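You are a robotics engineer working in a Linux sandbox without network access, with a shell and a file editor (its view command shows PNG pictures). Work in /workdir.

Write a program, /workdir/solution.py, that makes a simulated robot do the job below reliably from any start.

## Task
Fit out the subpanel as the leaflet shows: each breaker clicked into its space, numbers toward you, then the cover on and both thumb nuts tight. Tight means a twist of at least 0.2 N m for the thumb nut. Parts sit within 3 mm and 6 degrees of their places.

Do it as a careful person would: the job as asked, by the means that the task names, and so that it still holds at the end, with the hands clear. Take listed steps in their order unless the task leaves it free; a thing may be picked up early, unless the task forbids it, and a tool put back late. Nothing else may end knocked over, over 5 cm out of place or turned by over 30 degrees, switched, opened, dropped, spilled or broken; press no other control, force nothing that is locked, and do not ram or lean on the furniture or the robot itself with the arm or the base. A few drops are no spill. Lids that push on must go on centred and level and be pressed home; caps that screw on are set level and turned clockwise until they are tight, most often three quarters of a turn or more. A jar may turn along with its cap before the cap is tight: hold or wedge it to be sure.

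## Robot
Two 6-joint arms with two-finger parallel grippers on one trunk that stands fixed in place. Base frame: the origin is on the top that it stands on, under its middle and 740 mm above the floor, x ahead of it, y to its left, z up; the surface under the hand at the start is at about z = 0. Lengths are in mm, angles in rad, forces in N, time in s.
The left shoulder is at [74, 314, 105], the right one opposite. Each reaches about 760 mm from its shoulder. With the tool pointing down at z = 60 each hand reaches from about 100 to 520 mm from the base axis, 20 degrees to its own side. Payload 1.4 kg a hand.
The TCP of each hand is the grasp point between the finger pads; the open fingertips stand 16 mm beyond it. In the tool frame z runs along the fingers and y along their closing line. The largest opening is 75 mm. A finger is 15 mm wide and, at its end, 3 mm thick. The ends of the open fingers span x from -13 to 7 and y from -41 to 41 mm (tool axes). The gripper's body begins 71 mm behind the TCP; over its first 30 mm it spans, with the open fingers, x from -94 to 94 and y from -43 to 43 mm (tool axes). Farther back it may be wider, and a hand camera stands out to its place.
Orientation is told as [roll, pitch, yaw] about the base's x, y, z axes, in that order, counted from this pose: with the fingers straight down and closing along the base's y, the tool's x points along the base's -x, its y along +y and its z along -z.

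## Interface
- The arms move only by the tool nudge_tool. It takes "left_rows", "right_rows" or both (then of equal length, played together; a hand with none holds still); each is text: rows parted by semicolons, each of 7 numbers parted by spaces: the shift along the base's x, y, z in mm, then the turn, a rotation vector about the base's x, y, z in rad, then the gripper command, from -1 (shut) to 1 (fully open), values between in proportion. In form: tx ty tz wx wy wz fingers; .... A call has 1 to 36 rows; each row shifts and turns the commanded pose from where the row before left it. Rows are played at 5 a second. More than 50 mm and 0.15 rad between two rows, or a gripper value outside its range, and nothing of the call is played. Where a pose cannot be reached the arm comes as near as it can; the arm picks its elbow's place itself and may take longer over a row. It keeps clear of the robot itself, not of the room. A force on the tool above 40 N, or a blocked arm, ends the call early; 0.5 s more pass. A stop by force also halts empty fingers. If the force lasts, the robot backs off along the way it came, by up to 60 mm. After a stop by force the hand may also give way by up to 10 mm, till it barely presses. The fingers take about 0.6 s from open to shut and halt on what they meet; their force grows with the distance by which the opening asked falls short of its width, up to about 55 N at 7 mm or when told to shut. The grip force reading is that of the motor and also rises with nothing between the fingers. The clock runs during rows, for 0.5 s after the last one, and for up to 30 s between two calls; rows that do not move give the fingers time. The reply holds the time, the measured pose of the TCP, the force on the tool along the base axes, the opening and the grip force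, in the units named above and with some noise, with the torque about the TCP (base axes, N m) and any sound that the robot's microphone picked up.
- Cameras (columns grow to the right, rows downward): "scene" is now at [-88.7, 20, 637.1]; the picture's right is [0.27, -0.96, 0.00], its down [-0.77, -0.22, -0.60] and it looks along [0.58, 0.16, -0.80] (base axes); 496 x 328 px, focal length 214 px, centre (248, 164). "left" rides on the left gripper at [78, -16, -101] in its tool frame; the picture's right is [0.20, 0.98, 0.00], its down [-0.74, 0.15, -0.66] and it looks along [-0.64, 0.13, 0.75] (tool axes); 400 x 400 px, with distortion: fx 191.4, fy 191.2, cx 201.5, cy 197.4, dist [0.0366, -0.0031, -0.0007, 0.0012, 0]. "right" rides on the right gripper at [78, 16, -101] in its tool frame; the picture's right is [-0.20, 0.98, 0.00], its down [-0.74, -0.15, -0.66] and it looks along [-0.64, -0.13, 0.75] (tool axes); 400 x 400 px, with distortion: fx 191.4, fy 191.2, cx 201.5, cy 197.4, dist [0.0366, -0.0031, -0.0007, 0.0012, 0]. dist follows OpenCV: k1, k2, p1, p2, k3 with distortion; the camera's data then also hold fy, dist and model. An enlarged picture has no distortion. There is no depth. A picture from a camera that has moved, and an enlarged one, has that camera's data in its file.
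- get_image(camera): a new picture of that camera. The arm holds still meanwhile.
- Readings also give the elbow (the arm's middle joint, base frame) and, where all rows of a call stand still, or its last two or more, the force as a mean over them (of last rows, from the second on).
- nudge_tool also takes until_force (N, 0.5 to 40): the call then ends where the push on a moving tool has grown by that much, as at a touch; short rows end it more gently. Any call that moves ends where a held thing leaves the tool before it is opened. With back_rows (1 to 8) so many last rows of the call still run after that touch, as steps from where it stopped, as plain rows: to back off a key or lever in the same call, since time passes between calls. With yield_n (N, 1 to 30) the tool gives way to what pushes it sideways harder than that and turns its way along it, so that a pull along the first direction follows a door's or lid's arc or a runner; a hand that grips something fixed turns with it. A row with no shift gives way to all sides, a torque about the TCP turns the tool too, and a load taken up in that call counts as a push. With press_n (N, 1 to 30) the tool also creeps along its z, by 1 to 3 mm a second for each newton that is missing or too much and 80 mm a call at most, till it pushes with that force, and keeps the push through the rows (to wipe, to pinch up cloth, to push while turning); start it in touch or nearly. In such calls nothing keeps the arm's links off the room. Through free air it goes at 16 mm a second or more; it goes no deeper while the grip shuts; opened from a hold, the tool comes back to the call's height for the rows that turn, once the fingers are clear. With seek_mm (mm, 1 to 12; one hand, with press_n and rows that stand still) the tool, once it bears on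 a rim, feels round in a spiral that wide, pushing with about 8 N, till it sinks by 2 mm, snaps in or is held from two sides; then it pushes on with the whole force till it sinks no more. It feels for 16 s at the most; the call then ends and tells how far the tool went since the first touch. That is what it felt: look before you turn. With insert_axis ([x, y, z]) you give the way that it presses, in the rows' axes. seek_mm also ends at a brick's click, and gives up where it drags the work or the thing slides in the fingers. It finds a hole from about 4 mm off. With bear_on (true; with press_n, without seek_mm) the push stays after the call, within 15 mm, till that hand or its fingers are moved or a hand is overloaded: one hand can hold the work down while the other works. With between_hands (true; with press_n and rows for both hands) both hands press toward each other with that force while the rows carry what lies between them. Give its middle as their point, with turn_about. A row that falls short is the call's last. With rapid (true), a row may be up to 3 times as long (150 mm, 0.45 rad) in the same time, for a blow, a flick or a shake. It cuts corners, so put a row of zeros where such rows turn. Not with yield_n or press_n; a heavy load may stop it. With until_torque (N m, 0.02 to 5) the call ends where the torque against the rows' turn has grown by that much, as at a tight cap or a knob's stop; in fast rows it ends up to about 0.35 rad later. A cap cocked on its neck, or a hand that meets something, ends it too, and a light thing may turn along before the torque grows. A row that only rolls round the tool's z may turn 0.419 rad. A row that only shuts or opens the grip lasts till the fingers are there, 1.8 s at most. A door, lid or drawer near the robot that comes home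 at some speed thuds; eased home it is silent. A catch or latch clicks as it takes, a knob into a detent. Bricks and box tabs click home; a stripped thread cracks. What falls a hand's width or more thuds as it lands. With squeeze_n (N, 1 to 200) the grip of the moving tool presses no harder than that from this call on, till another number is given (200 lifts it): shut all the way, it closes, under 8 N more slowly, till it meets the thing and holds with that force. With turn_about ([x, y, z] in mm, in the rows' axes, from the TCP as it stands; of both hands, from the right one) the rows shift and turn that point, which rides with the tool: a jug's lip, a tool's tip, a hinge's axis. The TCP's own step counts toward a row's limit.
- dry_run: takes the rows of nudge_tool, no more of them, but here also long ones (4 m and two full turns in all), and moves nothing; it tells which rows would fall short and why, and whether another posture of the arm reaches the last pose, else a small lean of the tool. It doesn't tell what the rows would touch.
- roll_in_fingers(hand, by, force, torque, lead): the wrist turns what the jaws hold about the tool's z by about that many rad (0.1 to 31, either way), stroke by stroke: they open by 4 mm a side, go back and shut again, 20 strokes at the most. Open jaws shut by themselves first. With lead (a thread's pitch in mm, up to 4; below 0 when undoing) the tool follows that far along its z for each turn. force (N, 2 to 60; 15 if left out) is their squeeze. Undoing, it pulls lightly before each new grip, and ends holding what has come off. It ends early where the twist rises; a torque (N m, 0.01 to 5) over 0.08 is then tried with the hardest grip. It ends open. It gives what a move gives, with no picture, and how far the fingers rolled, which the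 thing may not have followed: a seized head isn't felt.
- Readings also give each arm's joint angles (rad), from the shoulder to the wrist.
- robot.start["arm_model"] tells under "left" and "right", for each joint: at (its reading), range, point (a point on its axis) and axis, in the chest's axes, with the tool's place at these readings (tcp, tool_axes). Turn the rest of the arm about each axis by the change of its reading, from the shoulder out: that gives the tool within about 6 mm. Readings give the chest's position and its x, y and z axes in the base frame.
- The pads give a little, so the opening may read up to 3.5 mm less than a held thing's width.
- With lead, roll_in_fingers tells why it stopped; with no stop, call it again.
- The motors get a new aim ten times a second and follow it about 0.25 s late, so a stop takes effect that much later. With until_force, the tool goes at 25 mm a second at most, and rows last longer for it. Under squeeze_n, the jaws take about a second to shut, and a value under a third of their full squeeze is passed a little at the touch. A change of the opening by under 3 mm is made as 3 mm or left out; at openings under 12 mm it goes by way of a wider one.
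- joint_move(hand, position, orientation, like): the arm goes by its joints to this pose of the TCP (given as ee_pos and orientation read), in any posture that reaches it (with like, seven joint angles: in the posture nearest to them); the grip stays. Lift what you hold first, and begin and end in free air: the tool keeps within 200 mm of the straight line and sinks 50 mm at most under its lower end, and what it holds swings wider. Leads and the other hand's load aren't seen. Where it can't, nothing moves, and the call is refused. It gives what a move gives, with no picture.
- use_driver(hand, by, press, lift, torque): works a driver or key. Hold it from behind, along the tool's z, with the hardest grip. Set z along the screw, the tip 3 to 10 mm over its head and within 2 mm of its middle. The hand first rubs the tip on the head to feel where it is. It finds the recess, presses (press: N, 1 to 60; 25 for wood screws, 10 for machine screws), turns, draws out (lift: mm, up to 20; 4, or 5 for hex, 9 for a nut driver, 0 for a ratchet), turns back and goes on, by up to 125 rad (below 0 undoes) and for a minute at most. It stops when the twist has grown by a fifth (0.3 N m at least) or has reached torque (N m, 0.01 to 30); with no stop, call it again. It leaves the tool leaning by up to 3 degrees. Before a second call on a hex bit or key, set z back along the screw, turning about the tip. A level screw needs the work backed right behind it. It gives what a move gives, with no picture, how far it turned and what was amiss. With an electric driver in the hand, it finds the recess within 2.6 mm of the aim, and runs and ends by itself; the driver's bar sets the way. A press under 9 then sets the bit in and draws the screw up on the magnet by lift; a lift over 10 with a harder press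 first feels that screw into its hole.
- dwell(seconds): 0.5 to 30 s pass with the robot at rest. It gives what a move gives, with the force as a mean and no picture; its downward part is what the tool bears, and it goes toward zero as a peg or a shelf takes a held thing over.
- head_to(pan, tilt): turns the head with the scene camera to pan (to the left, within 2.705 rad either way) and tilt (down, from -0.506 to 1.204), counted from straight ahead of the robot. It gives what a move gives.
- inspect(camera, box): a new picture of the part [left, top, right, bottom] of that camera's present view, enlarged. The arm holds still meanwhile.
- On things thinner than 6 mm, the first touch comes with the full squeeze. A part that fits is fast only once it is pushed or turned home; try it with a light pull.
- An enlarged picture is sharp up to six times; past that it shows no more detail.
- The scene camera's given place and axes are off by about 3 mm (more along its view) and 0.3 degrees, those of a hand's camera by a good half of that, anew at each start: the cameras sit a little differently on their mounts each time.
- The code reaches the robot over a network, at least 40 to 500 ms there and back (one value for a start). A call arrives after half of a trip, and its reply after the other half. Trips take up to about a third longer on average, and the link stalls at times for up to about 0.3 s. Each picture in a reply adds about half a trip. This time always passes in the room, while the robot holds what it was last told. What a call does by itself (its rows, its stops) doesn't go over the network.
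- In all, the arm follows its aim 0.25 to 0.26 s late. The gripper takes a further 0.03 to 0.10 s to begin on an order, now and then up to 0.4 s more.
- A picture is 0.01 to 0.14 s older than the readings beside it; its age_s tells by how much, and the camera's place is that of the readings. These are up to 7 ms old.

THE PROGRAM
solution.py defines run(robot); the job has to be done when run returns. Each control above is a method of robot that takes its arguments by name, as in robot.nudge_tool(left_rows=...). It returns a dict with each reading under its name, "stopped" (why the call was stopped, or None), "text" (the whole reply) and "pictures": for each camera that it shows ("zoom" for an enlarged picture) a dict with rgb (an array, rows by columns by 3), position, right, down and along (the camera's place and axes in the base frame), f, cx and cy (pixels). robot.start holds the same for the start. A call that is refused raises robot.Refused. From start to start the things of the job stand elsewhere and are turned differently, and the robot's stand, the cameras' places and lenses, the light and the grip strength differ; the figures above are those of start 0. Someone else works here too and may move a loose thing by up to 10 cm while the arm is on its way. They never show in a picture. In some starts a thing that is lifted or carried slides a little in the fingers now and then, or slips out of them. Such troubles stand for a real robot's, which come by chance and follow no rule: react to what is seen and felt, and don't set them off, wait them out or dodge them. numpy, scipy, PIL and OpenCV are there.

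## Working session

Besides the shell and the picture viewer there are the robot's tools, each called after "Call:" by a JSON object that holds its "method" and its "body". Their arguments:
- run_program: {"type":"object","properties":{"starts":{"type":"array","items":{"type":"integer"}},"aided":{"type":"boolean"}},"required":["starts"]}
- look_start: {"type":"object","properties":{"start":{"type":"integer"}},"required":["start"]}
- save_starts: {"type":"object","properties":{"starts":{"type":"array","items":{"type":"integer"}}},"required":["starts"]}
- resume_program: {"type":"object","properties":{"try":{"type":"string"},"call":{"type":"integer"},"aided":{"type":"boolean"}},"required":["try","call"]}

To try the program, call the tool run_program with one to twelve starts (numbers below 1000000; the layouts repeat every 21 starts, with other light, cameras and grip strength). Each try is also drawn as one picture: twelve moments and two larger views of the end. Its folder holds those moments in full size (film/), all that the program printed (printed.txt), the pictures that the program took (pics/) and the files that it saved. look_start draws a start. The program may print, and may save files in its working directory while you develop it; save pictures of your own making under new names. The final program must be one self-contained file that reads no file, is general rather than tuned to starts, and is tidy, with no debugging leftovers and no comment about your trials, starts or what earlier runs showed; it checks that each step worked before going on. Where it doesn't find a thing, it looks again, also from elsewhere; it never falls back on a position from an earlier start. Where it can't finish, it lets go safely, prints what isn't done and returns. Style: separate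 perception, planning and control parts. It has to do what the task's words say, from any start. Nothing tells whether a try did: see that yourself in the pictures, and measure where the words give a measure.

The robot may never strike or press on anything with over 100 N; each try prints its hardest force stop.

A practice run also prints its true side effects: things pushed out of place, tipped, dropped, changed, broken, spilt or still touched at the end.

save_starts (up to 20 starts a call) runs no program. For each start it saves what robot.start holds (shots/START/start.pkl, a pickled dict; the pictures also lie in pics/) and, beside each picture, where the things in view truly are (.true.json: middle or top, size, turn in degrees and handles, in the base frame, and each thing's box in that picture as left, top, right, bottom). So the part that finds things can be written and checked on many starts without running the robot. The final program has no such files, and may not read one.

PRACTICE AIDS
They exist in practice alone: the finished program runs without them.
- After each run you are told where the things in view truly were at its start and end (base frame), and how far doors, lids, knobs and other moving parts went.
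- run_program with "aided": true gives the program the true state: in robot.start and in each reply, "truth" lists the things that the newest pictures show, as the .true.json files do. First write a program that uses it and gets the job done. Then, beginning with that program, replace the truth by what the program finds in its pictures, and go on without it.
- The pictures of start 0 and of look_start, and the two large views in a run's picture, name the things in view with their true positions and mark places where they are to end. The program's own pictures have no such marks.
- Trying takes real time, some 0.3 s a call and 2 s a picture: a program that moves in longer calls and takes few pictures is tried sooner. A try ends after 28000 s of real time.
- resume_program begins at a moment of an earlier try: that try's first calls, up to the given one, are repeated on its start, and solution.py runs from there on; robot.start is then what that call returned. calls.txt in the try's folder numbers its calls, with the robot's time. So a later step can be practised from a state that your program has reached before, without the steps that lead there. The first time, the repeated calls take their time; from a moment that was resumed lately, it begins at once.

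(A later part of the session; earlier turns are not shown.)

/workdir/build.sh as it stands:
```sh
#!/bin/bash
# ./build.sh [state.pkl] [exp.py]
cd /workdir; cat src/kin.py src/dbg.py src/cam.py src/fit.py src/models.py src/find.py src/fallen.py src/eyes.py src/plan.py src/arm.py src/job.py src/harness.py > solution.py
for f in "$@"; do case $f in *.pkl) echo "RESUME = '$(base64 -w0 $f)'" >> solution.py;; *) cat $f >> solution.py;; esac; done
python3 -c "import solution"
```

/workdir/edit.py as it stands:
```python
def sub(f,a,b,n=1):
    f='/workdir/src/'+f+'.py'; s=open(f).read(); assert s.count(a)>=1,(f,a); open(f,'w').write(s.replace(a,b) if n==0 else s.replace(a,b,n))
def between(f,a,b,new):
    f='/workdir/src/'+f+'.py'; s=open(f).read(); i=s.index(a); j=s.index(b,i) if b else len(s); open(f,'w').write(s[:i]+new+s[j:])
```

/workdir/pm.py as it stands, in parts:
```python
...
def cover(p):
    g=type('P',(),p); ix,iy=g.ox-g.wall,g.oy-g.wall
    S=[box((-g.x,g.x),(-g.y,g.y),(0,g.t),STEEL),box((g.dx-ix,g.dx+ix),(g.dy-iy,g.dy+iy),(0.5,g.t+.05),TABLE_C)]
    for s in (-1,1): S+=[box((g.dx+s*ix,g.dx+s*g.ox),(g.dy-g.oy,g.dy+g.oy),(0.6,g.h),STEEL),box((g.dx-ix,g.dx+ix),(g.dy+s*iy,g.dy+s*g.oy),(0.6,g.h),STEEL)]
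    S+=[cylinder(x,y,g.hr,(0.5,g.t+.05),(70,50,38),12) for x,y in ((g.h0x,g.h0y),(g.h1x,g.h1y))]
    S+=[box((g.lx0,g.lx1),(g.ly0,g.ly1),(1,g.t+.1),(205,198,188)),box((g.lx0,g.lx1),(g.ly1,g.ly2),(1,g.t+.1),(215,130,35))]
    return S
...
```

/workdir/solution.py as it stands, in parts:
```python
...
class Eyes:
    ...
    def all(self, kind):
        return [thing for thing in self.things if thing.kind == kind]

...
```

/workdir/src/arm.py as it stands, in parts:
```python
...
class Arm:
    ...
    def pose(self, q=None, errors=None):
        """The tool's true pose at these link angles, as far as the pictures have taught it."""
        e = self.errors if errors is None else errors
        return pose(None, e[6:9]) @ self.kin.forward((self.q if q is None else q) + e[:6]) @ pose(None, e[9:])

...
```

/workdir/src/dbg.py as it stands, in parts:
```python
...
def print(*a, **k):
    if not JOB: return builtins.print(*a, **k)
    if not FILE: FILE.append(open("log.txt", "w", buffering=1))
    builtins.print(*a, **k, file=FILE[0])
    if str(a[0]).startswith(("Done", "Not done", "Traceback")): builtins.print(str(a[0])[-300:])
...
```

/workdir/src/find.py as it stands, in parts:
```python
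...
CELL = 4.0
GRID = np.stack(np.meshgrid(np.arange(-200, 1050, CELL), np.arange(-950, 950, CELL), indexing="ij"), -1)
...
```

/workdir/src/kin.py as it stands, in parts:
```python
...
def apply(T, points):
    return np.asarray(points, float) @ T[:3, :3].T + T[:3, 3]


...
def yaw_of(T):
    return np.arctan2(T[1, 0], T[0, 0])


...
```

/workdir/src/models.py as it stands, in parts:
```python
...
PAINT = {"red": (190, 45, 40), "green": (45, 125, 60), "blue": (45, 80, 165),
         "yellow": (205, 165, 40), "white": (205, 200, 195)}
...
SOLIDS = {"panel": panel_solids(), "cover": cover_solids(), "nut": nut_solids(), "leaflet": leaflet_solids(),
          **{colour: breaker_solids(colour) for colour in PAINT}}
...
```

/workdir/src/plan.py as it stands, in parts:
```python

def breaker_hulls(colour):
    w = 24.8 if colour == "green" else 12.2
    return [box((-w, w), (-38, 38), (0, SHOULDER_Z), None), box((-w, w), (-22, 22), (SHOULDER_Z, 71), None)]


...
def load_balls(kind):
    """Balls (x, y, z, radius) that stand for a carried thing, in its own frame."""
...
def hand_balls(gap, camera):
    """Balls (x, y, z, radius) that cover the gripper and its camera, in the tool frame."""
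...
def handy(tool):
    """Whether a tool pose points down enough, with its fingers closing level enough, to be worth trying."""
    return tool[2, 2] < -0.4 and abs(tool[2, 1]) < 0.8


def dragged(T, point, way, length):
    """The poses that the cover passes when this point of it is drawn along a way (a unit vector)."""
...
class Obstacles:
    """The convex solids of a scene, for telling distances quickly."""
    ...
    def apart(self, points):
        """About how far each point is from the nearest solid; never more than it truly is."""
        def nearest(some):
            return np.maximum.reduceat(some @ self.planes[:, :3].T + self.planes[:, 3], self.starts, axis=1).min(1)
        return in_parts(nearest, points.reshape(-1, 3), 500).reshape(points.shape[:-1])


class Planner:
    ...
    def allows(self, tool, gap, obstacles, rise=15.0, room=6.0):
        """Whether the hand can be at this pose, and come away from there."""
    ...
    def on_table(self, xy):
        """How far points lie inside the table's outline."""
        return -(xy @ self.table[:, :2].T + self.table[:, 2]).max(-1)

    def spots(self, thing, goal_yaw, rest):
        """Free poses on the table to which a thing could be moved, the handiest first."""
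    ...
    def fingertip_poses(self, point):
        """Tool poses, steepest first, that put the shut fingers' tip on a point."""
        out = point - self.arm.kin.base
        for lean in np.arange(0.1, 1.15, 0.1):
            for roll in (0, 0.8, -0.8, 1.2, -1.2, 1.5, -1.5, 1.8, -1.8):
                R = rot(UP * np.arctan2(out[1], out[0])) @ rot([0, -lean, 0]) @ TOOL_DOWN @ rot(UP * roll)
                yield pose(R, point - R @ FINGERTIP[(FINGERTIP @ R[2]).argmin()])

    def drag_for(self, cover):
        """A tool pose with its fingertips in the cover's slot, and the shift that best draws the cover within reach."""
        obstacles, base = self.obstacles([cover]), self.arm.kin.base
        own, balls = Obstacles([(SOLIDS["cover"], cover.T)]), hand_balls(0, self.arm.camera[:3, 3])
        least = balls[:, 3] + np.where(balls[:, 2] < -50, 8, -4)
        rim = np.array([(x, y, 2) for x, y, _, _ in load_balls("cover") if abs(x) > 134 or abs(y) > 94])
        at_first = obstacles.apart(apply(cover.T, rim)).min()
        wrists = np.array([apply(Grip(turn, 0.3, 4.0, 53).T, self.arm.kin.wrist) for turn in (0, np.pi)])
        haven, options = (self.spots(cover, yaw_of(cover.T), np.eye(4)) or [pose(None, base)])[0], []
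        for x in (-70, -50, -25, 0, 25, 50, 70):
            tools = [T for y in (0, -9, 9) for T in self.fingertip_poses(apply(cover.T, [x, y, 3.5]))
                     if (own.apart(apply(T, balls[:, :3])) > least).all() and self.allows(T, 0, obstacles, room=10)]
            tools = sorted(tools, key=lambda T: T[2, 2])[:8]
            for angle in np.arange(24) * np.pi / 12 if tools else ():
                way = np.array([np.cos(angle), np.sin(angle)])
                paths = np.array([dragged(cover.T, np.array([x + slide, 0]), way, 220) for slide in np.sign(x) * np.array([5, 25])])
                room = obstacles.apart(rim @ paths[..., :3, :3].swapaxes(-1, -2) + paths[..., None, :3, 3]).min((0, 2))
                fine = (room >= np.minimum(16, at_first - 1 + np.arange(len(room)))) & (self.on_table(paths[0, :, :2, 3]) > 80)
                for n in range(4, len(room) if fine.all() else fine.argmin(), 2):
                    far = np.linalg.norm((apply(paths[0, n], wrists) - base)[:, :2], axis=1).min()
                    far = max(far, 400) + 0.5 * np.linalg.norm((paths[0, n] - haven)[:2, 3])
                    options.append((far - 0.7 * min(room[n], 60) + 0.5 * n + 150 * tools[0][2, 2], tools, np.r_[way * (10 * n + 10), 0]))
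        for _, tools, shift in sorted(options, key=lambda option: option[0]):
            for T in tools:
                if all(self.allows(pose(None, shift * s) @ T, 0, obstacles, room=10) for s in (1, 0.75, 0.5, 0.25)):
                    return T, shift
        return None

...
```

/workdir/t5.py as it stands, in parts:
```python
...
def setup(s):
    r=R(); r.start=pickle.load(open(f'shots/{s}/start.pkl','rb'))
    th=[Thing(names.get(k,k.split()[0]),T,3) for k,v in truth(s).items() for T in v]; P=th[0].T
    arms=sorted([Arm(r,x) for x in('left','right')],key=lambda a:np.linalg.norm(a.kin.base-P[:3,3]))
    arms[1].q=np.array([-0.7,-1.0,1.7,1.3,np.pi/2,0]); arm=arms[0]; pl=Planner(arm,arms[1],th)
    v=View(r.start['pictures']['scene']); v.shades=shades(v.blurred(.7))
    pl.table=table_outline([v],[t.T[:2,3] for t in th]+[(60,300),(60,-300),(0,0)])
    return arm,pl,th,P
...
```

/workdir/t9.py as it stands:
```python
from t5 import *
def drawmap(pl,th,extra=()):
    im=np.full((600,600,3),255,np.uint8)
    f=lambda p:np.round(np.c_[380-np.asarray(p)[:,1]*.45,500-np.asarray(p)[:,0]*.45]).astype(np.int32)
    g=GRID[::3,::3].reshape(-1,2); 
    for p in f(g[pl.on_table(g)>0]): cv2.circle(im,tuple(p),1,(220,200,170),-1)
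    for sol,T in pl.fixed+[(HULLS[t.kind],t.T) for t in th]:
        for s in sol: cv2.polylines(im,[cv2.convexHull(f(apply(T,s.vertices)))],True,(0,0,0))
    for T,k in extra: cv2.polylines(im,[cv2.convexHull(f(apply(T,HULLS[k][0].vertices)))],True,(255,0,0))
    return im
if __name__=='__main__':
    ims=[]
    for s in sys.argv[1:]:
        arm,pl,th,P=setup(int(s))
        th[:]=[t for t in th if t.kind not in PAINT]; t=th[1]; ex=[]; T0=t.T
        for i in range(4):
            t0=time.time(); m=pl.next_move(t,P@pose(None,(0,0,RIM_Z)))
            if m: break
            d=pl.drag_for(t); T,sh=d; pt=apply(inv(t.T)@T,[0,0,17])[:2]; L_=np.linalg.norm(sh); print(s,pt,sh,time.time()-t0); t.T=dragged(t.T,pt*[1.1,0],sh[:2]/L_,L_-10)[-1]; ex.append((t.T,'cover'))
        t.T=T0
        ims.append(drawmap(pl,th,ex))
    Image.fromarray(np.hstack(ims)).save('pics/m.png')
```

```bash
cd /workdir && cat src/arm.py src/eyes.py
```

```text
class Trouble(Exception):
    """A step went wrong in a way that a fresh look and another attempt may mend."""


class Arm:
    """One arm: where its tool truly is, and moves that allow for the friction in its joints."""

    DRAG = np.array([5, 18, 14, 11, 9, 9]) * 1e-3
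    PLAY = np.array([2.7, 0, 0, 0, 1.7, 0]) * 1e-3
    STIFFNESS = np.array([80, 80, 80, 10, 10, 10]) * 1e3
    EASY_BEND, STRETCHED = 0.3, 0.03

    def __init__(self, robot, side):
        self.robot, self.side = robot, side
        self.kin = Kinematics(robot.start["arm_model"][side], np.array(robot.start["chest position"], float))
        self.errors = np.zeros(12)
        self.errors_cov = np.diag([0.008, 0.012, 0.012, 0.045, 0.03, 0.045, 8, 8, 5, 3, 3, 2]) ** 2
        self.q, self.load, self.least_gap, self.least_bend = None, None, -1.0, self.EASY_BEND
        self.snaps, self.pops = 0, 0
        self.read(robot.start)
        self.command, self.opening, self.halt = self.motor.copy(), self.gap, ""
        self.drag = np.array([self.DRAG, self.DRAG])
        self.lens = View(robot.start["pictures"][side])
        self.camera = inv(self.reading) @ self.lens.T
        joints = [*self.kin.points[1:4], apply(self.kin.tool, self.kin.wrist)]
        self.limbs = [[capsule(a, b, 46)] for a, b in zip(joints, joints[1:])]
        self.wrist = [capsule(self.kin.wrist + [0, 0, 45], self.kin.wrist, 40)]

    def read(self, reply):
        self.reply, side = reply, self.side
        turn = Rotation.from_euler("xyz", reply[side + "_orientation"]).as_matrix()
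        self.reading = pose(turn @ TOOL_DOWN, reply[side + "_ee_pos"])
        angles = np.array(reply[side + "_joint angles"])[Kinematics.JOINTS]
        self.motor = np.clip(self.kin.inverse(self.reading)[0], angles - 0.001, angles + 0.001)
        self.q = self.motor if self.q is None else np.clip(self.q, self.motor - self.PLAY, self.motor + self.PLAY)
        self.gap, self.force = reply[side + "_finger_gap"], np.array(reply[side + "_contact_force"])
        self.listen(reply)

    def listen(self, reply):
        """Count the sounds of catches taking hold and letting go."""
        self.snaps += str(reply.get("heard")).count("snap")
        self.pops += str(reply.get("heard")).count("pop")
        if odd(reply) and 'torque grew' not in str(reply.get('stopped')): print("   REPLY", str(odd(reply)).replace('; the commanded pose is now the measured one',''))  #D

    def pose(self, q=None, errors=None):
        """The tool's true pose at these link angles, as far as the pictures have taught it."""
        e = self.errors if errors is None else errors
        return pose(None, e[6:9]) @ self.kin.forward((self.q if q is None else q) + e[:6]) @ pose(None, e[9:])

    def solve(self, T):
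        """The link angles that truly give this tool pose, and their margin to the arm's limits.
        A nearly straight elbow counts as a limit, since the arm doesn't come to rest there."""
        e = self.errors
        q, margin = self.kin.inverse(pose(None, -e[6:9]) @ T @ pose(None, -e[9:]))
        q = q - e[:6]
        return q, min(margin, self.kin.margin(q), (q[2] + self.kin.fore_bend - self.least_bend) / 3)

    def roll(self, q=None):
        """How far the wrist is turned clockwise round the tool's axis; the two arms mirror each other."""
        return self.kin.signs[1] * (self.q if q is None else q)[5]

    def learn(self, tool, cov):
        """Take in that the tool is truly at this pose, known with this covariance."""
        here = self.pose()
        steps = np.diag([1e-4] * 6 + [0.1] * 6)
        H = np.stack([twist_between(here, self.pose(errors=self.errors + d)) / d.sum() for d in steps], 1)
        S = H @ self.errors_cov @ H.T + cov + spread(0.8, 0.25)
        gain = self.errors_cov @ H.T @ np.linalg.inv(S)
        self.errors = self.errors + gain @ twist_between(here, tool)
        self.errors_cov = self.errors_cov - gain @ S @ gain.T

    def doubt(self):
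        """The covariance of the tool's pose."""
        here = self.pose()
        steps = np.diag([1e-4] * 6 + [0.1] * 6)
        H = np.stack([twist_between(here, self.pose(errors=self.errors + d)) / d.sum() for d in steps], 1)
        return H @ self.errors_cov @ H.T + spread(1.5, 0.4)

    def solids(self):
        """The arm's parts as a scene."""
        links = pose(None, self.errors[6:9]) @ self.kin.links(self.q + self.errors[:6])
        return list(zip(self.limbs, links[1:4])) + [(FOOT, pose(None, self.kin.base)),
                                                    (gripper_solids(self.gap) + self.wrist, self.pose())]

    def send(self, commands, **options):
        """Play commanded joint angles, one set a row. Gives whether all were played; if not, halt tells why."""
        grip, self.halt = np.clip(2 * self.opening / FULL_GAP - 1, -1, 1), ""
        for first in range(0, len(commands), 36):
            rows, last = [], self.kin.forward(self.command)
            for q in commands[first:first + 36]:
                T = self.kin.forward(q)
                step = np.r_[T[:3, 3] - last[:3, 3], rotvec(T[:3, :3] @ last[:3, :3].T), grip]
                rows.append(" ".join("%.5f" % value for value in step))
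                last, self.command = T, q
            self.read(self.robot.nudge_tool(**{self.side + "_rows": ";".join(rows)}, **options))
            if self.reply["stopped"] or any("out of reach" in key for key in self.reply):
                self.halt = self.reply["stopped"] or "out of reach"
                self.come_to_rest()
            if self.gap < self.least_gap:
                raise Trouble("it slipped out of the fingers")
            if self.halt:
                return False
        return True

    def come_to_rest(self):
        """After a move that was cut short, make the command agree with where the arm is."""
        where = {name: self.reply[f"{self.side}_{key}"]
                 for name, key in (("position", "ee_pos"), ("orientation", "orientation"), ("like", "joint angles"))}
        self.command = self.motor.copy()
        try:
            self.read(self.robot.joint_move(hand=self.side, **where))
        except self.robot.Refused:
            print("   joint_move refused")  #D
            pass

    def bend(self, q, force, point):
        """How far the command has to lie beyond these angles for a point of the tool (tool frame) to exert a force."""
        at = apply(self.kin.forward(q + self.errors[:6]), point)
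        return self.kin.jacobian(q + self.errors[:6], at)[:3].T @ force / self.STIFFNESS

    def sag(self, q):
        """The bend that bears the load (its weight and its middle in the tool frame)."""
        return np.zeros(6) if self.load is None else self.bend(q, UP * self.load[0], self.load[1])

    def press(self, force, point, rows=4):
        """Push with a point of the tool from where the arm is."""
        self.send(list(np.linspace(self.command, self.motor + self.bend(self.q, force, point), rows + 1)[1:]))

    def lead(self, way):
        return (self.PLAY + np.where(way > 0, self.drag[0], self.drag[1])) * np.sign(way)

    def follow(self, path, speed=30.0, rest=1, push=None, **options):
        """Go through link angles at about so many mm a row, leading each joint by its friction."""
        commands, at = [], self.q
        lead = np.clip(self.command - self.q - self.sag(self.q), self.lead(-np.ones(6)), self.lead(np.ones(6)))
        for goal in path:
            lead = np.where(np.abs(goal - at) > 0.0015, self.lead(goal - at), lead)
            start = commands[-1] if commands else self.command
            bend = self.sag(goal) if push is None else self.bend(goal, *push)
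            end = np.clip(goal + lead + bend, self.kin.limits[:, 0] + 0.004, self.kin.limits[:, 1] - 0.004)
            T = self.kin.forward(np.linspace(start, end, 9))
            shift = np.linalg.norm(np.diff(T[:, :3, 3], axis=0), axis=1).max() * 8
            turn = max(np.linalg.norm(rotvec(a[:3, :3] @ b[:3, :3].T)) for a, b in zip(T, T[1:])) * 8
            count = int(max(shift / speed, turn / min(0.12, speed / 120), np.abs(end - start).max() / 0.15)) + 1
            commands += list(np.linspace(start, end, count + 1)[1:])
            at, self.q = goal, goal
        return self.send(commands + commands[-1:] * rest, **options)

    def settle(self, T, point=(0, 0, 0), tolerance=0.6, tries=6):
        """Bring a point of the tool (tool frame) to where the pose T has it. Gives what is left of the error."""
        scale = np.array([1, 1, 0.5, 60, 60, 60])
        for attempt in range(tries + 1):
            here = self.pose()
            error = np.r_[apply(T, point) - apply(here, point), rotvec(T[:3, :3] @ here[:3, :3].T)]
            if np.linalg.norm(error * scale) < tolerance or attempt == tries:
                return error
            J = self.kin.jacobian(self.q + self.errors[:6], apply(here, point) - self.errors[6:9]) * scale[:, None]
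            step = self.best_step(J, error * scale)
            if not step.any():
                return error
            goal, before = self.q + step, self.q
            if not self.follow([goal], rest=2):
                return error
            for j in np.flatnonzero(step):
                way = int(step[j] < 0)
                short = (goal[j] - self.q[j]) * np.sign(step[j])
                stuck = abs(self.q[j] - before[j]) < 0.001
                self.drag[way, j] = np.clip(self.drag[way, j] + (0.8 if stuck else 0.5) * short,
                                            0.2 * self.DRAG[j], 2.5 * self.DRAG[j])

    @staticmethod
    def best_step(J, error):
        """The joint step that mends an error with the fewest joints, since each one that moves adds its own jerk."""
        jerk = np.linalg.norm(J, axis=0) * 0.0015
        best, least = np.zeros(6), error @ error
        for mask in range(1, 64):
            used = [j for j in range(6) if mask >> j & 1]
            step = np.zeros(6)
            step[used] = np.linalg.lstsq(J[:, used], error, rcond=None)[0]
            cost = np.sum((J @ step - error) ** 2) + np.sum(jerk[used] ** 2)
            if cost < least and np.abs(step[used]).min() > 0.0016:
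                best, least = step, cost
        return best

    def line(self, T, start=None, spacing=8.0):
        """Link angles along the straight way to a tool pose, or None where that leaves the arm's reach."""
        start = self.pose() if start is None else start
        shift, turn = T[:3, 3] - start[:3, 3], rotvec(T[:3, :3] @ start[:3, :3].T)
        count = int(max(np.linalg.norm(shift) / spacing, np.linalg.norm(turn) / 0.08)) + 1
        solved = [self.solve(pose(rot(turn * s) @ start[:3, :3], start[:3, 3] + shift * s))
                  for s in np.arange(1, count + 1) / count]
        return [q for q, _ in solved] if min(margin for _, margin in solved) > 0 else None

    def park(self, outward=0.7):
        """Draw the hand up and back over the arm's own foot, and turn it outward by so much."""
        self.follow([np.array([turn, -1.0, 1.7, 1.3, np.pi / 2, 0.0]) for turn in (self.q[0], -outward)], speed=40)

    def open_to(self, gap, rows=3, **options):
        self.opening = gap
        self.send([self.command] * rows, **options)

    def view(self, box=None):
        """A picture from the hand's camera at rest, placed where the tool truly is."""
        for _ in range(4):
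            if box is None:
                reply = self.robot.get_image(camera=self.side)
            else:
                reply = self.robot.inspect(camera=self.side, box=[int(v) for v in box])
            self.listen(reply)
            view = View(reply["pictures"][self.side if box is None else "zoom"])
            if np.linalg.norm(view.T[:3, 3] - apply(self.reading, self.camera[:3, 3])) < 3:
                break
            print("   still moving", view.T[:3, 3] - apply(self.reading, self.camera[:3, 3]))  #D
            self.read(self.robot.dwell(seconds=1))
        view.T = self.pose() @ self.camera
        return view
KINDS = ["panel", "leaflet", "cover", "green", "red", "red", "blue", "blue", "yellow", "white", "nut", "nut"]


class Thing:
    """Something on the table: its pose, how many mm that may be off, whether it sits in the panel,
    whether it has been down, the grip that the hand is set for, and those that have failed on it where it lies."""

    def __init__(self, kind, T, doubt):
        self.kind, self.T, self.doubt = kind, T, doubt
        self.fitted, self.fallen, self.aim, self.failed = False, False, None, []

    @property
    def propped(self):
        """Whether it is anywhere else than flat on the table."""
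        return not np.allclose(self.T, rested(self.kind, self.T), atol=1e-3)

    def seen_at(self, T, doubt):
        if self.kind == "nut" and abs(T[2, 2]) < 0.97:
            T = T @ flat_pose(0, 0, np.arctan2(T[2, 1], T[2, 0]))
        self.T, self.doubt = T if self.propped else rested(self.kind, T), doubt


class Eyes:
    """Keeps the list of the things on the table true to what the cameras see."""

    def __init__(self, robot, arms):
        self.robot, self.arms, self.area = robot, arms, WITHIN_REACH
        self.things, self.gone = [], []

    @property
    def arm(self):
        return self.arms[0]

    def all(self, kind):
        return [thing for thing in self.things if thing.kind == kind]

    def missing(self):
        return [kind for i, kind in enumerate(KINDS) if KINDS[:i].count(kind) >= len(self.all(kind))]

    def scene(self, without=()):
        return [(SOLIDS[thing.kind], thing.T) for thing in self.things if thing not in without]

    def lose(self, thing):
        """Take note that a thing has left its place and has to be sought round it."""
        self.things.remove(thing)
        self.gone.append(thing)

    def robot_solids(self):
        return [(MAST, np.eye(4))] + [part for arm in self.arms for part in arm.solids()]

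    def prepared(self, view):
        view.shades, view.robot = shades(view.blurred(0.7)), self.robot_solids()
        return view

    def survey(self):
        """Look over the table with the head's camera for the things that are missing. Gives the wide views."""
        wide, near = [], []
        for pan in (0.45, -0.45):
            self.robot.head_to(pan=pan, tilt=0.95)
            wide.append(self.prepared(View(self.robot.get_image(camera="scene")["pictures"]["scene"])))
            w, h = (int(v) for v in wide[-1].size)
            for x, y in ((0, 0), (0.46, 0), (0, 0.46), (0.46, 0.46)):
                part = [int(x * w), int(y * h), int((x + 0.54) * w), int((y + 0.54) * h)]
                near.append(self.prepared(View(self.robot.inspect(camera="scene", box=part)["pictures"]["zoom"])))
        self.collect(wide, near, 9.0)
        return wide

    def collect(self, wide, near, doubt):
        for kind in self.missing():
            if any(thing.kind == kind for thing in self.gone):
                continue
            if kind == "leaflet":
                T = find_leaflet(wide, self.all("panel")[0].T, self.scene()) if self.all("panel") else None
            else:
                T = find(wide if kind in LARGE else near, kind, self.scene(), self.area)
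            if T is not None:
                self.things.append(Thing(kind, T, doubt))
                print("found", kind, T[:2, 3].round(), round(np.degrees(yaw_of(T))))  #D

    def pick_out(self, views, kind, last):
        """The likeliest pose of a thing that may lie at any tilt near the pose last, and how far it is to be trusted."""
        keep(self, views, kind, last)  #D
        return FallenSearch(views, kind, self.scene(), [(HULLS[thing.kind], thing.T) for thing in self.things]).best(last)

    def add_fallen(self, kind, T):
        thing = Thing(kind, settled(kind, T), 4.0)
        thing.fallen = True
        self.things.append(thing)
        return thing

    def hand_view(self, points=None, margin=0.0):
        """A picture from the working hand, enlarged round these points if any are given."""
        arm = self.arm
        if points is None:
            return self.prepared(arm.view())
        local = apply(inv(arm.pose() @ arm.camera), points)
        uv, size = arm.lens.pixels(local), arm.lens.size
        low, high = np.clip(uv.min(0), 0, size), np.clip(uv.max(0), 0, size)
        side = np.clip((high - low).max() + 2 * margin * arm.lens.f[0] / max(local[:, 2].min(), 60), 80, size.min())
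        corner = np.clip((low + high - side) / 2, 0, size - side)
        return self.prepared(arm.view(np.r_[corner, corner + side]) if side < 0.85 * size.min() else arm.view())

    def view_of(self, thing):
        return self.hand_view(apply(thing.T, CORNERS[thing.kind]), 8 + 2 * thing.doubt)

    def fit(self, view, thing, cov, held=None):
        """A resting thing's pose in a view of the hand, in which all the table may seem a little shifted."""
        riders = [other for other in self.things if other.fitted and thing.kind == "panel"]
        solids = SOLIDS[thing.kind] + [s.moved(inv(thing.T) @ rider.T) for rider in riders for s in SOLIDS[rider.kind]]
        rest = self.scene([thing, held] + riders) + [(TABLE, np.eye(4))]
        in_hand = [] if held is None else [(SOLIDS[held.kind], held.T)]
        cov = cov + carried(self.arm.doubt(), inv(self.arm.pose()) @ thing.T)
        return locate([view], solids, thing.T, cov,
                      lambda T: [(parts, T @ inv(thing.T) @ S) for parts, S in rest] + in_hand)

    def confirm(self, view, thing, doubt=None):
        """The fit of a loose thing near where it was last seen, and whether it is to be believed."""
        doubt = doubt or thing.doubt
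        if thing.propped:
            cov = tumbling(thing.kind, 2.5, 1.5 if thing.kind == "cover" else 4)
        else:
            cov = resting(doubt, min(0.6 * doubt, 12), rest_of(thing.kind, thing.T))
        fit = self.fit(view, thing, cov)
        return fit, (fit.count > 12 and fit.support > 0.45 and fit.weakest > 0.3
                     and likeness(view, thing.kind, fit.T, self.scene([thing])) > 0.25)

    def tilt_of_nut(self, view, nut):
        """The pose of a nut that may have landed any way up."""
        others = self.scene([nut]) + [(TABLE, np.eye(4))]
        fits = [locate([view], SOLIDS["nut"], T, tumbling("nut", 2.5, 5), lambda _: others, 2) for T in [nut.T, *lookalikes("nut", nut.T)]]
        print("tilt", " ".join("%.2f/%d/%.1f" % (f.support, f.count, f.T[2, 2]) for f in fits))  #D
        return max(fits, key=lambda fit: fit.count * (fit.support - 0.55)).T

    def look_at(self, thing):
        """Look at a loose thing and what lies round it. Gives its pose as the hand sees it, or None if it has gone."""
        view = self.view_of(thing)
        if thing.kind == "nut" and thing.fallen:
            thing.T = settled("nut", self.tilt_of_nut(view, thing))
        fit, there = self.confirm(view, thing)
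        for doubt in (20, 45) if thing.kind == "cover" else ():
            fit, there = (fit, there) if there else self.confirm(view, thing, doubt)
        print("look", thing.kind, round(fit.support, 2), round(fit.weakest, 2), fit.count, there, dg(twist_between(thing.T, fit.T)))  #D
        if not there:
            self.lose(thing)
            return None
        if thing.kind != "nut":
            T, others = lookalikes(thing.kind, fit.T)[0], self.scene([thing]) + [(TABLE, fit.T @ inv(thing.T))]
            turned = settle([view], SOLIDS[thing.kind], T, T, spread(1, 1), lambda _: others, 4.0)
            fit = turned if turned.support > fit.support + 0.04 else fit
            print("   turned", round(turned.support, 2))  #D
        thing.seen_at(fit.T, 3.0)
        self.look_round(self.hand_view(), thing)
        return fit.T if thing.kind != "nut" or upright(fit.T) else pose(thing.T[:3, :3], fit.T[:3, 3])

    def look_round(self, view, known=None):
        """Bring the loose things in the hand's view up to date, and seek the missing ones in it."""
        left = []
        for thing in list(self.things):
            near = np.linalg.norm(thing.T[:3, 3] - self.arm.pose()[:3, 3]) < 260
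            if near and thing is not known and thing.kind in GRIPS and not thing.fitted and not thing.propped:
                fit, there = self.confirm(view, thing)
                if there and fit.count > 25:
                    thing.seen_at(fit.T, min(thing.doubt, 5.0))
                elif fit.count > 50 and fit.support < 0.3:
                    print("gone", thing.kind, round(fit.support, 2), fit.count)  #D
                    self.things.remove(thing)
                    left.append(thing)
        self.collect([view], [view], 6.0)
        self.gone += [thing for thing in left if thing.kind in self.missing()]

    def sight_panel(self, view, held=None):
        """The panel's pose as the hand sees it, or None. It is the mark from which the arm learns its own errors."""
        panel, arm = self.all("panel")[0], self.arm
        fit = self.fit(view, panel, resting(0.3, 0.1), held)
        print("panel", round(fit.support, 2), round(fit.weakest, 2), fit.count, dg(twist_between(panel.T, fit.T)))  #D
        if fit.support < 0.4 or fit.weakest < 0.33 or fit.count < 60:
            return None
        seen = inv(arm.pose()) @ fit.T
        arm.learn(panel.T @ inv(seen), carried(fit.cov, inv(seen)))
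        view.T, view.robot = arm.pose() @ arm.camera, self.robot_solids()
        return arm.pose() @ seen

    def track_panel(self):
        """Look with the head whether the panel has been moved, and if so take note of it."""
        panel = self.all("panel")[0]
        self.robot.head_to(pan=float(np.arctan2(panel.T[1, 3], panel.T[0, 3] + 90)), tilt=0.95)
        view = self.prepared(View(self.robot.get_image(camera="scene")["pictures"]["scene"]))
        fit = max((self.fit(view, panel, resting(shift, shift / 4)) for shift in (2, 25, 50)), key=lambda fit: fit.support)
        print("track panel", round(fit.support, 2), fit.count, dg(twist_between(panel.T, fit.T)))  #D
        if fit.support > 0.5 and np.abs(twist_between(panel.T, fit.T) * [1, 1, 0, 0, 0, 150]).max() > 8:
            move = level(fit.T) @ inv(panel.T)
            for thing in self.things:
                thing.T = move @ thing.T if thing is panel or thing.fitted else thing.T

    def sight_stud(self, view, foot, held):
        """Where a stud stands that was expected at the pose foot (on the table beneath it)."""
        others = self.scene(self.all("panel") + [held]) + [(SOLIDS[held.kind], held.T)]
        fit = locate([view], stud_solids(), foot, spread([1, 1, 0.1], 0.01), lambda _: others)
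        print("stud", round(fit.support, 2), fit.count, dg(twist_between(foot, fit.T)))  #D
        return fit.T if fit.support > 0.5 and fit.count > 15 else foot

    def look_at_nut(self, nut, T):
        """The pose of a nut on its stud, expected at T, or None if it isn't there."""
        nut.T, nut.doubt = T, 3.0
        view = self.view_of(nut)
        fit = self.fit(view, nut, spread([1.5, 1.5, 2], 0.1))
        print("nut", round(fit.support, 2), fit.count, dg(twist_between(T, fit.T)))  #D
        return fit.T if fit.support > 0.45 and fit.count > 20 else None

    def in_hand(self, view, thing, held, cov):
        """The pose of a held thing in the tool's frame, or None if it isn't seen there."""
        tool = self.arm.pose()
        others = self.scene([thing]) + [(TABLE, np.eye(4))]
        fit = locate([view], SOLIDS[thing.kind], tool @ held, cov, lambda _: others)
        print("in hand", round(fit.support, 2), round(fit.weakest, 2), fit.count, dg(twist_between(tool @ held, fit.T)))  #D
        return inv(tool) @ fit.T if fit.support > 0.35 and fit.count > 20 else None
```

View /workdir/pics/m.png

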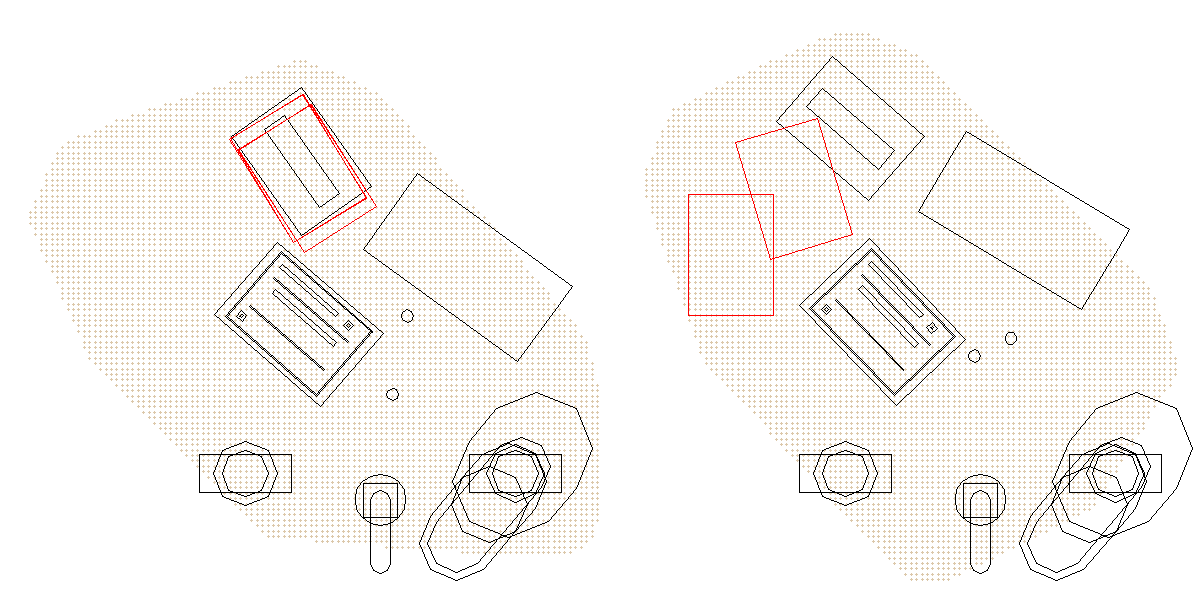

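```bash
cd /workdir && cat > t22.py <<'E'
from t9 import *
arm,pl,th,P=setup(18); th[:]=[t for t in th if t.kind not in PAINT]; cover=th[1]; self=pl
print(cover.T[:2,3],np.degrees(yaw_of(cover.T)))
for arm.least_bend in (0.3,0.03):
    obstacles, base = self.obstacles([cover]), self.arm.kin.base
    own, balls = Obstacles([(SOLIDS["cover"], cover.T)]), hand_balls(0, self.arm.camera[:3, 3])
    least = balls[:, 3] + np.where(balls[:, 2] < -50, 8, -4)
    rim = np.array([(x, y, 2) for x, y, _, _ in load_balls("cover") if abs(x) > 134 or abs(y) > 94])
    at_first = obstacles.apart(apply(cover.T, rim)).min(); print('first',at_first)
    for x in (-90,-70, -50, -25, 0, 25, 50, 70,90):
        tools = [T for y in (0, -9, 9) for T in self.fingertip_poses(apply(cover.T, [x, y, 3.5]))
                 if (own.apart(apply(T, balls[:, :3])) > least).all() and self.allows(T, 0, obstacles, room=10)]
        tools = sorted(tools, key=lambda T: T[2, 2])[:8]
        out=[]
        for angle in np.arange(5,14) * np.pi / 12 if tools else ():
            way = np.array([np.cos(angle), np.sin(angle)])
            paths = np.array([dragged(cover.T, np.array([x + slide, 0]), way, 220) for slide in np.sign(x) * np.array([5, 25])])
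            room = obstacles.apart(rim @ paths[..., :3, :3].swapaxes(-1, -2) + paths[..., None, :3, 3]).min((0, 2))
            fine = (room >= np.minimum(16, at_first - 1 + np.arange(len(room)))) & (self.on_table(paths[0, :, :2, 3]) > 80)
            n=len(room) if fine.all() else fine.argmin()
            m=0
            for T in tools:
                k=0
                while k<23 and self.allows(pose(None,np.r_[way*10*(k+1),0])@T,0,obstacles,room=10): k+=1
                m=max(m,k)
            out.append(f'{np.degrees(angle):.0f}:{n}/{m}/{room.min():.0f}')
        print(x,apply(cover.T,[x,0,0])[:2],len(tools),tools and round(np.arccos(-tools[0][2,2]),1),' '.join(out))
E
python3 t22.py
```

```text
[753. 175.] -145.0
first 44.548962732188954
-90 [826.7 226.6] 0 [] 
-70 [810.3 215.2] 0 [] 
-50 [794.  203.7] 1 1.1 75:23/0/32 90:23/8/18 105:8/23/2 120:7/23/-2 135:6/9/-2 150:6/7/-2 165:6/8/-2 180:7/6/-2 195:7/5/-2
-25 [773.5 189.3] 3 0.9 75:23/7/25 90:7/19/13 105:5/23/-2 120:5/23/-2 135:4/23/-2 150:4/8/-2 165:5/7/-2 180:5/4/-2 195:7/3/-2
0 [753. 175.] 8 0.8 75:23/9/23 90:5/23/12 105:4/23/3 120:4/23/-2 135:3/23/-2 150:3/7/-2 165:4/7/-2 180:4/5/-2 195:6/7/-2
25 [732.5 160.7] 8 0.7 75:23/14/21 90:4/23/13 105:3/23/6 120:3/23/-2 135:3/12/-2 150:3/7/-2 165:3/8/-2 180:4/7/-2 195:5/9/-2
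50 [712.  146.3] 8 0.7 75:23/17/23 90:4/23/13 105:3/23/4 120:3/23/-2 135:3/6/-2 150:3/6/-2 165:3/7/-2 180:4/8/-2 195:5/10/-2
70 [695.7 134.8] 8 0.6 75:23/20/24 90:4/23/15 105:4/23/-1 120:3/6/-2 135:3/6/-2 150:3/5/-2 165:3/6/-2 180:4/7/-2 195:5/9/-2
90 [679.3 123.4] 8 0.5 75:23/16/26 90:23/23/17 105:4/10/-2 120:3/6/-2 135:3/5/-2 150:3/5/-2 165:4/6/-2 180:4/7/-2 195:5/8/-2
first 44.548962732188954
-90 [826.7 226.6] 0 [] 
-70 [810.3 215.2] 0 [] 
-50 [794.  203.7] 2 0.9 75:23/5/32 90:23/15/18 105:8/23/2 120:7/23/-2 135:6/23/-2 150:6/17/-2 165:6/8/-2 180:7/6/-2 195:7/5/-2
-25 [773.5 189.3] 5 0.8 75:23/11/25 90:7/23/13 105:5/23/-2 120:5/23/-2 135:4/23/-2 150:4/14/-2 165:5/8/-2 180:5/8/-2 195:7/6/-2
0 [753. 175.] 8 0.8 75:23/12/23 90:5/23/12 105:4/23/3 120:4/23/-2 135:3/23/-2 150:3/12/-2 165:4/8/-2 180:4/9/-2 195:6/8/-2
25 [732.5 160.7] 8 0.7 75:23/13/21 90:4/23/13 105:3/23/6 120:3/23/-2 135:3/9/-2 150:3/9/-2 165:3/7/-2 180:4/9/-2 195:5/12/-2
50 [712.  146.3] 8 0.6 75:23/18/23 90:4/23/13 105:3/23/4 120:3/7/-2 135:3/6/-2 150:3/6/-2 165:3/6/-2 180:4/7/-2 195:5/10/-2
70 [695.7 134.8] 8 0.6 75:23/16/24 90:4/23/15 105:4/23/-1 120:3/6/-2 135:3/6/-2 150:3/6/-2 165:3/7/-2 180:4/8/-2 195:5/11/-2
90 [679.3 123.4] 8 0.5 75:23/16/26 90:23/23/17 105:4/10/-2 120:3/6/-2 135:3/5/-2 150:3/5/-2 165:4/6/-2 180:4/7/-2 195:5/10/-2
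```

```bash
cd /workdir && grep -n "GRID\|^import\|^from" src/*.py | head -40; sed -n 1,60p src/find.py
```

```text
src/cam.py:1:import cv2
src/dbg.py:9:import builtins, pickle, zlib
src/find.py:1:from itertools import islice
src/find.py:12:GRID = np.stack(np.meshgrid(np.arange(-200, 1050, CELL), np.arange(-950, 950, CELL), indexing="ij"), -1)
src/find.py:13:WITHIN_REACH = np.hypot(np.maximum(GRID[..., 0] - 60, -4 * (GRID[..., 0] - 60)), np.abs(GRID[..., 1]) - 300) < 880
src/find.py:47:    local = apply(inv(view.T), np.dstack([GRID, np.full(GRID.shape[:2], z)]))
src/find.py:67:        point = np.r_[GRID[i, j], z]
src/find.py:174:    cells = ((np.array(anchors) - GRID[0, 0]) / CELL).astype(np.int32)[:, ::-1]
src/find.py:175:    known = cv2.fillConvexPoly(np.zeros(GRID.shape[:2], np.uint8), cv2.convexHull(cells), 1) > 0
src/find.py:186:    return ConvexHull(GRID[known | near & np.isin(labels, labels[known & (labels > 0)])]).equations
src/fit.py:1:from copy import copy
src/fit.py:2:from scipy.spatial import ConvexHull
src/harness.py:4:import pickle, base64, zlib, traceback
src/harness.py:46:    job.eyes.area = WITHIN_REACH & (job.planner.on_table(GRID) > -30)
src/job.py:1:from functools import partial
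src/job.py:332:        eyes.area = WITHIN_REACH & (self.planner.on_table(GRID) > -30)
src/kin.py:1:import numpy as np
src/kin.py:2:from scipy.spatial.transform import Rotation
src/plan.py:270:        xy, base, yaw = GRID[::7, ::7].reshape(-1, 2), self.arm.kin.base[:2], yaw_of(thing.T)
from itertools import islice
PALETTE = {"wood": (0.433, 0.328, 0.018, 75), "floor": (0.415, 0.345, 0.015, 110), "black": (0.35, 0.328, 0.035, 24),
           "steel": (0.338, 0.332, 0.018, 130), "paper": (0.355, 0.337, 0.016, 160), "red": (0.61, 0.21, 0.07, 65),
           "green": (0.25, 0.46, 0.055, 60), "blue": (0.21, 0.295, 0.06, 70), "yellow": (0.475, 0.372, 0.035, 110),
           "brass": (0.42, 0.362, 0.02, 175), "copper": (0.52, 0.28, 0.04, 75)}
CLUES = {"panel": (("steel", "black", "copper"), 45, 50),
         "cover": (("steel", "paper"), 3, 45), "nut": (("yellow", "brass"), 13, 7), "white": (("steel", "paper"), 56, 10),
         **{colour: ((colour,), 56, 10) for colour in ("red", "green", "blue")}, "yellow": (("yellow", "brass"), 56, 10)}
GROUPS = [("black",), ("steel", "paper"), ("red", "copper"), ("green",), ("blue",), ("yellow", "brass"), ("wood", "floor")]
LARGE = ("panel", "cover")
CELL = 4.0
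GRID = np.stack(np.meshgrid(np.arange(-200, 1050, CELL), np.arange(-950, 950, CELL), indexing="ij"), -1)
WITHIN_REACH = np.hypot(np.maximum(GRID[..., 0] - 60, -4 * (GRID[..., 0] - 60)), np.abs(GRID[..., 1]) - 300) < 880


def shades(rgb):
    """For each pixel, the chance that it is of each colour of the palette (red and green share, spread, brightness)."""
    rgb = np.asarray(rgb, np.float32) + 8
    total = rgb.sum(-1)
    red, green, light = rgb[..., 0] / total, rgb[..., 1] / total, np.log(total / 3)
    chances = {name: np.exp(-0.5 * (((red - r) ** 2 + 3 * (green - g) ** 2) / width ** 2
                                    + ((light - np.log(level + 8)) / 0.45) ** 2)) / width + 1e-12
               for name, (r, g, width, level) in PALETTE.items()}
    whole = sum(chances.values())
    return {name: (chance / whole).astype(np.float32) for name, chance in chances.items()}


def grouped(chances):
    """The chances of the palette's colours, summed over those that are hard to tell apart."""
    return np.stack([sum(chances[name] for name in group) for group in GROUPS], -1)


def silhouettes(view, scene):
    """A mask of the pixels that the solids of a scene cover."""
    mask = np.zeros(view.rgb.shape[:2], np.uint8)
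    for solids, T in scene:
        for solid in solids:
            local = apply(inv(view.T) @ T, solid.vertices)
            if local[:, 2].max() > 5:
                corners = view.pixels(np.maximum(local, [-np.inf, -np.inf, 5])).clip(-5000, 5000)
                cv2.fillConvexPoly(mask, cv2.convexHull(corners.round().astype(np.int32)), 1)
    return cv2.dilate(mask, np.ones((3, 3), np.uint8)).astype(np.float32)


def from_above(view, image, z):
    """A picture's values on the level plane at height z, as a map over the grid."""
    local = apply(inv(view.T), np.dstack([GRID, np.full(GRID.shape[:2], z)]))
    uv = np.where(local[..., 2:] > 0.35 * np.linalg.norm(local, axis=2, keepdims=True), view.pixels(local), -99)
    return cv2.remap(image, *uv.astype(np.float32).transpose(2, 0, 1), cv2.INTER_LINEAR)


def candidates(views, kind, scene, area):
    """Places (x, y) where the colours suggest a thing of this kind, the likeliest first, each with its best view."""
    names, z, size = CLUES[kind]
    maps = []
    for view in views:
        free = 1 - silhouettes(view, scene + view.robot) * (1.0 if kind in LARGE else 0.6)
        clue = cv2.GaussianBlur(from_above(view, sum(view.shades[n] for n in names) * free, z), (0, 0), size / CELL)
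        if kind not in LARGE:
            beside = ("wood", "floor") if kind == "nut" else ("black",)
```

```bash
cd /workdir && cat > e.py <<'E'
from edit import *
sub('plan','''    def drag_for(self, cover):''','''    def way_left(self, obstacles):
        """For each point of the table, how far the cover's middle has to go from there round the obstacles to be handy."""
        xy = GRID[::4, ::4]
        free = (obstacles.apart(np.dstack([xy, np.full(xy.shape[:2], 2)])) > 85) & (self.on_table(xy) > 70)
        left = np.where(free & (np.linalg.norm(xy - self.arm.kin.base[:2], axis=2) < 450), 0, 1e4)
        for _ in range(60):
            left = np.minimum(left, minimum_filter(left, 3) + 4 * CELL * np.where(free, 1, 6))
        return RegularGridInterpolator((xy[:, 0, 0], xy[0, :, 1]), left, bounds_error=False, fill_value=1e4)

    def drag_for(self, cover):''')
sub('plan','''haven, options = (self.spots(cover, yaw_of(cover.T), np.eye(4)) or [pose(None, base)])[0], []''','''way_left, options = self.way_left(obstacles), []''')
sub('plan','''far = max(far, 400) + 0.5 * np.linalg.norm((paths[0, n] - haven)[:2, 3])''','''far = 0.7 * max(far, 400) + way_left(paths[0, n, :2, 3])[0]''')
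sub('plan','''

def breaker_hulls''','''from scipy.interpolate import RegularGridInterpolator
from scipy.ndimage import minimum_filter


def breaker_hulls''')
E
python3 e.py && ./build.sh && python3 t9.py 18 19 4 6
```

```text
18 [ 64.2 -12.7] [-48.3 -12.9   0. ] 1.1024222373962402
18 [44.3 -3.8] [35.4 35.4  0. ] 1.3128149509429932
18 [ 64.4 -13. ] [-35.4 -35.4   0. ] 1.1773059368133545
18 [44.3 -3.8] [35.4 35.4  0. ] 1.3143517971038818
19 [46.1 -2.5] [-162.6  162.6    0. ] 0.5015878677368164
19 [25.6 14. ] [-162.6  162.6    0. ] 1.4917240142822266
4 [54.8 -4.1] [-59.5 222.2   0. ] 0.49776744842529297
4 [ 49.8 -15.9] [-222.2   59.5    0. ] 0.7172386646270752
6 [73.9 -3.4] [-162.6  162.6    0. ] 0.5114147663116455
6 [68.9  4.9] [-162.6  162.6    0. ] 1.6042351722717285
```

View /workdir/pics/m.png

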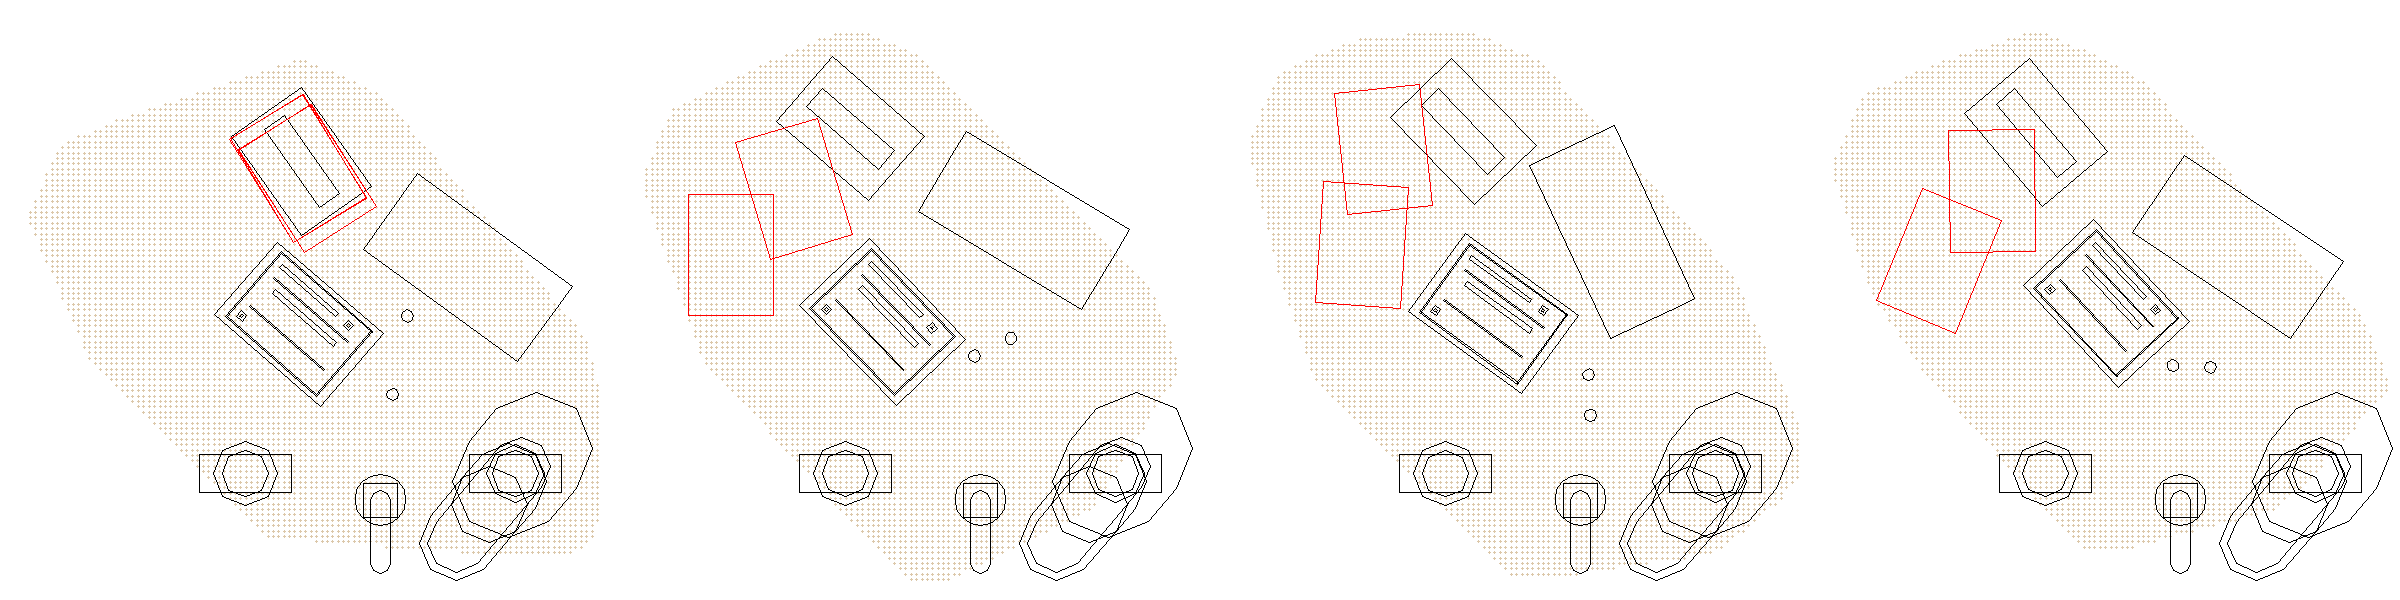

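```bash
cd /workdir && cat > e.py <<'E'
from edit import *
sub('plan','''        for _ in range(60):
            left = np.minimum(left, minimum_filter(left, 3) + 4 * CELL * np.where(free, 1, 6))''','''        steps = 4 * CELL * np.hypot(*np.mgrid[-2:3, -2:3])
        for _ in range(40):
            left = np.minimum(left, grey_erosion(left, structure=-steps) + np.where(free, 0, 150))''')
sub('plan','import minimum_filter','import grey_erosion')
sub('plan','far = 0.7 * max(far, 400)','far = 0.5 * max(far, 400)')
sub('plan','for angle in np.arange(24) * np.pi / 12 if tools','for angle in np.arange(36) * np.pi / 18 if tools')
E
python3 e.py && ./build.sh && python3 t9.py 18 19 4 6
```

```text
18 [ 19.5 -13.1] [ 22.6 128.    0. ] 1.4130992889404297
18 [52.6 -4.7] [-147.8  176.2    0. ] 1.0899543762207031
19 [75.1 -4.5] [-147.8  176.2    0. ] 0.668370246887207
19 [23.4  6.7] [-176.2  147.8    0. ] 1.7886207103729248
4 [54.8 -4.1] [-78.7 216.1   0. ] 0.64363694190979
4 [69.7 -4. ] [-199.2  115.     0. ] 0.9923276901245117
6 [54.  -3.4] [-176.2  147.8    0. ] 0.5507376194000244
```

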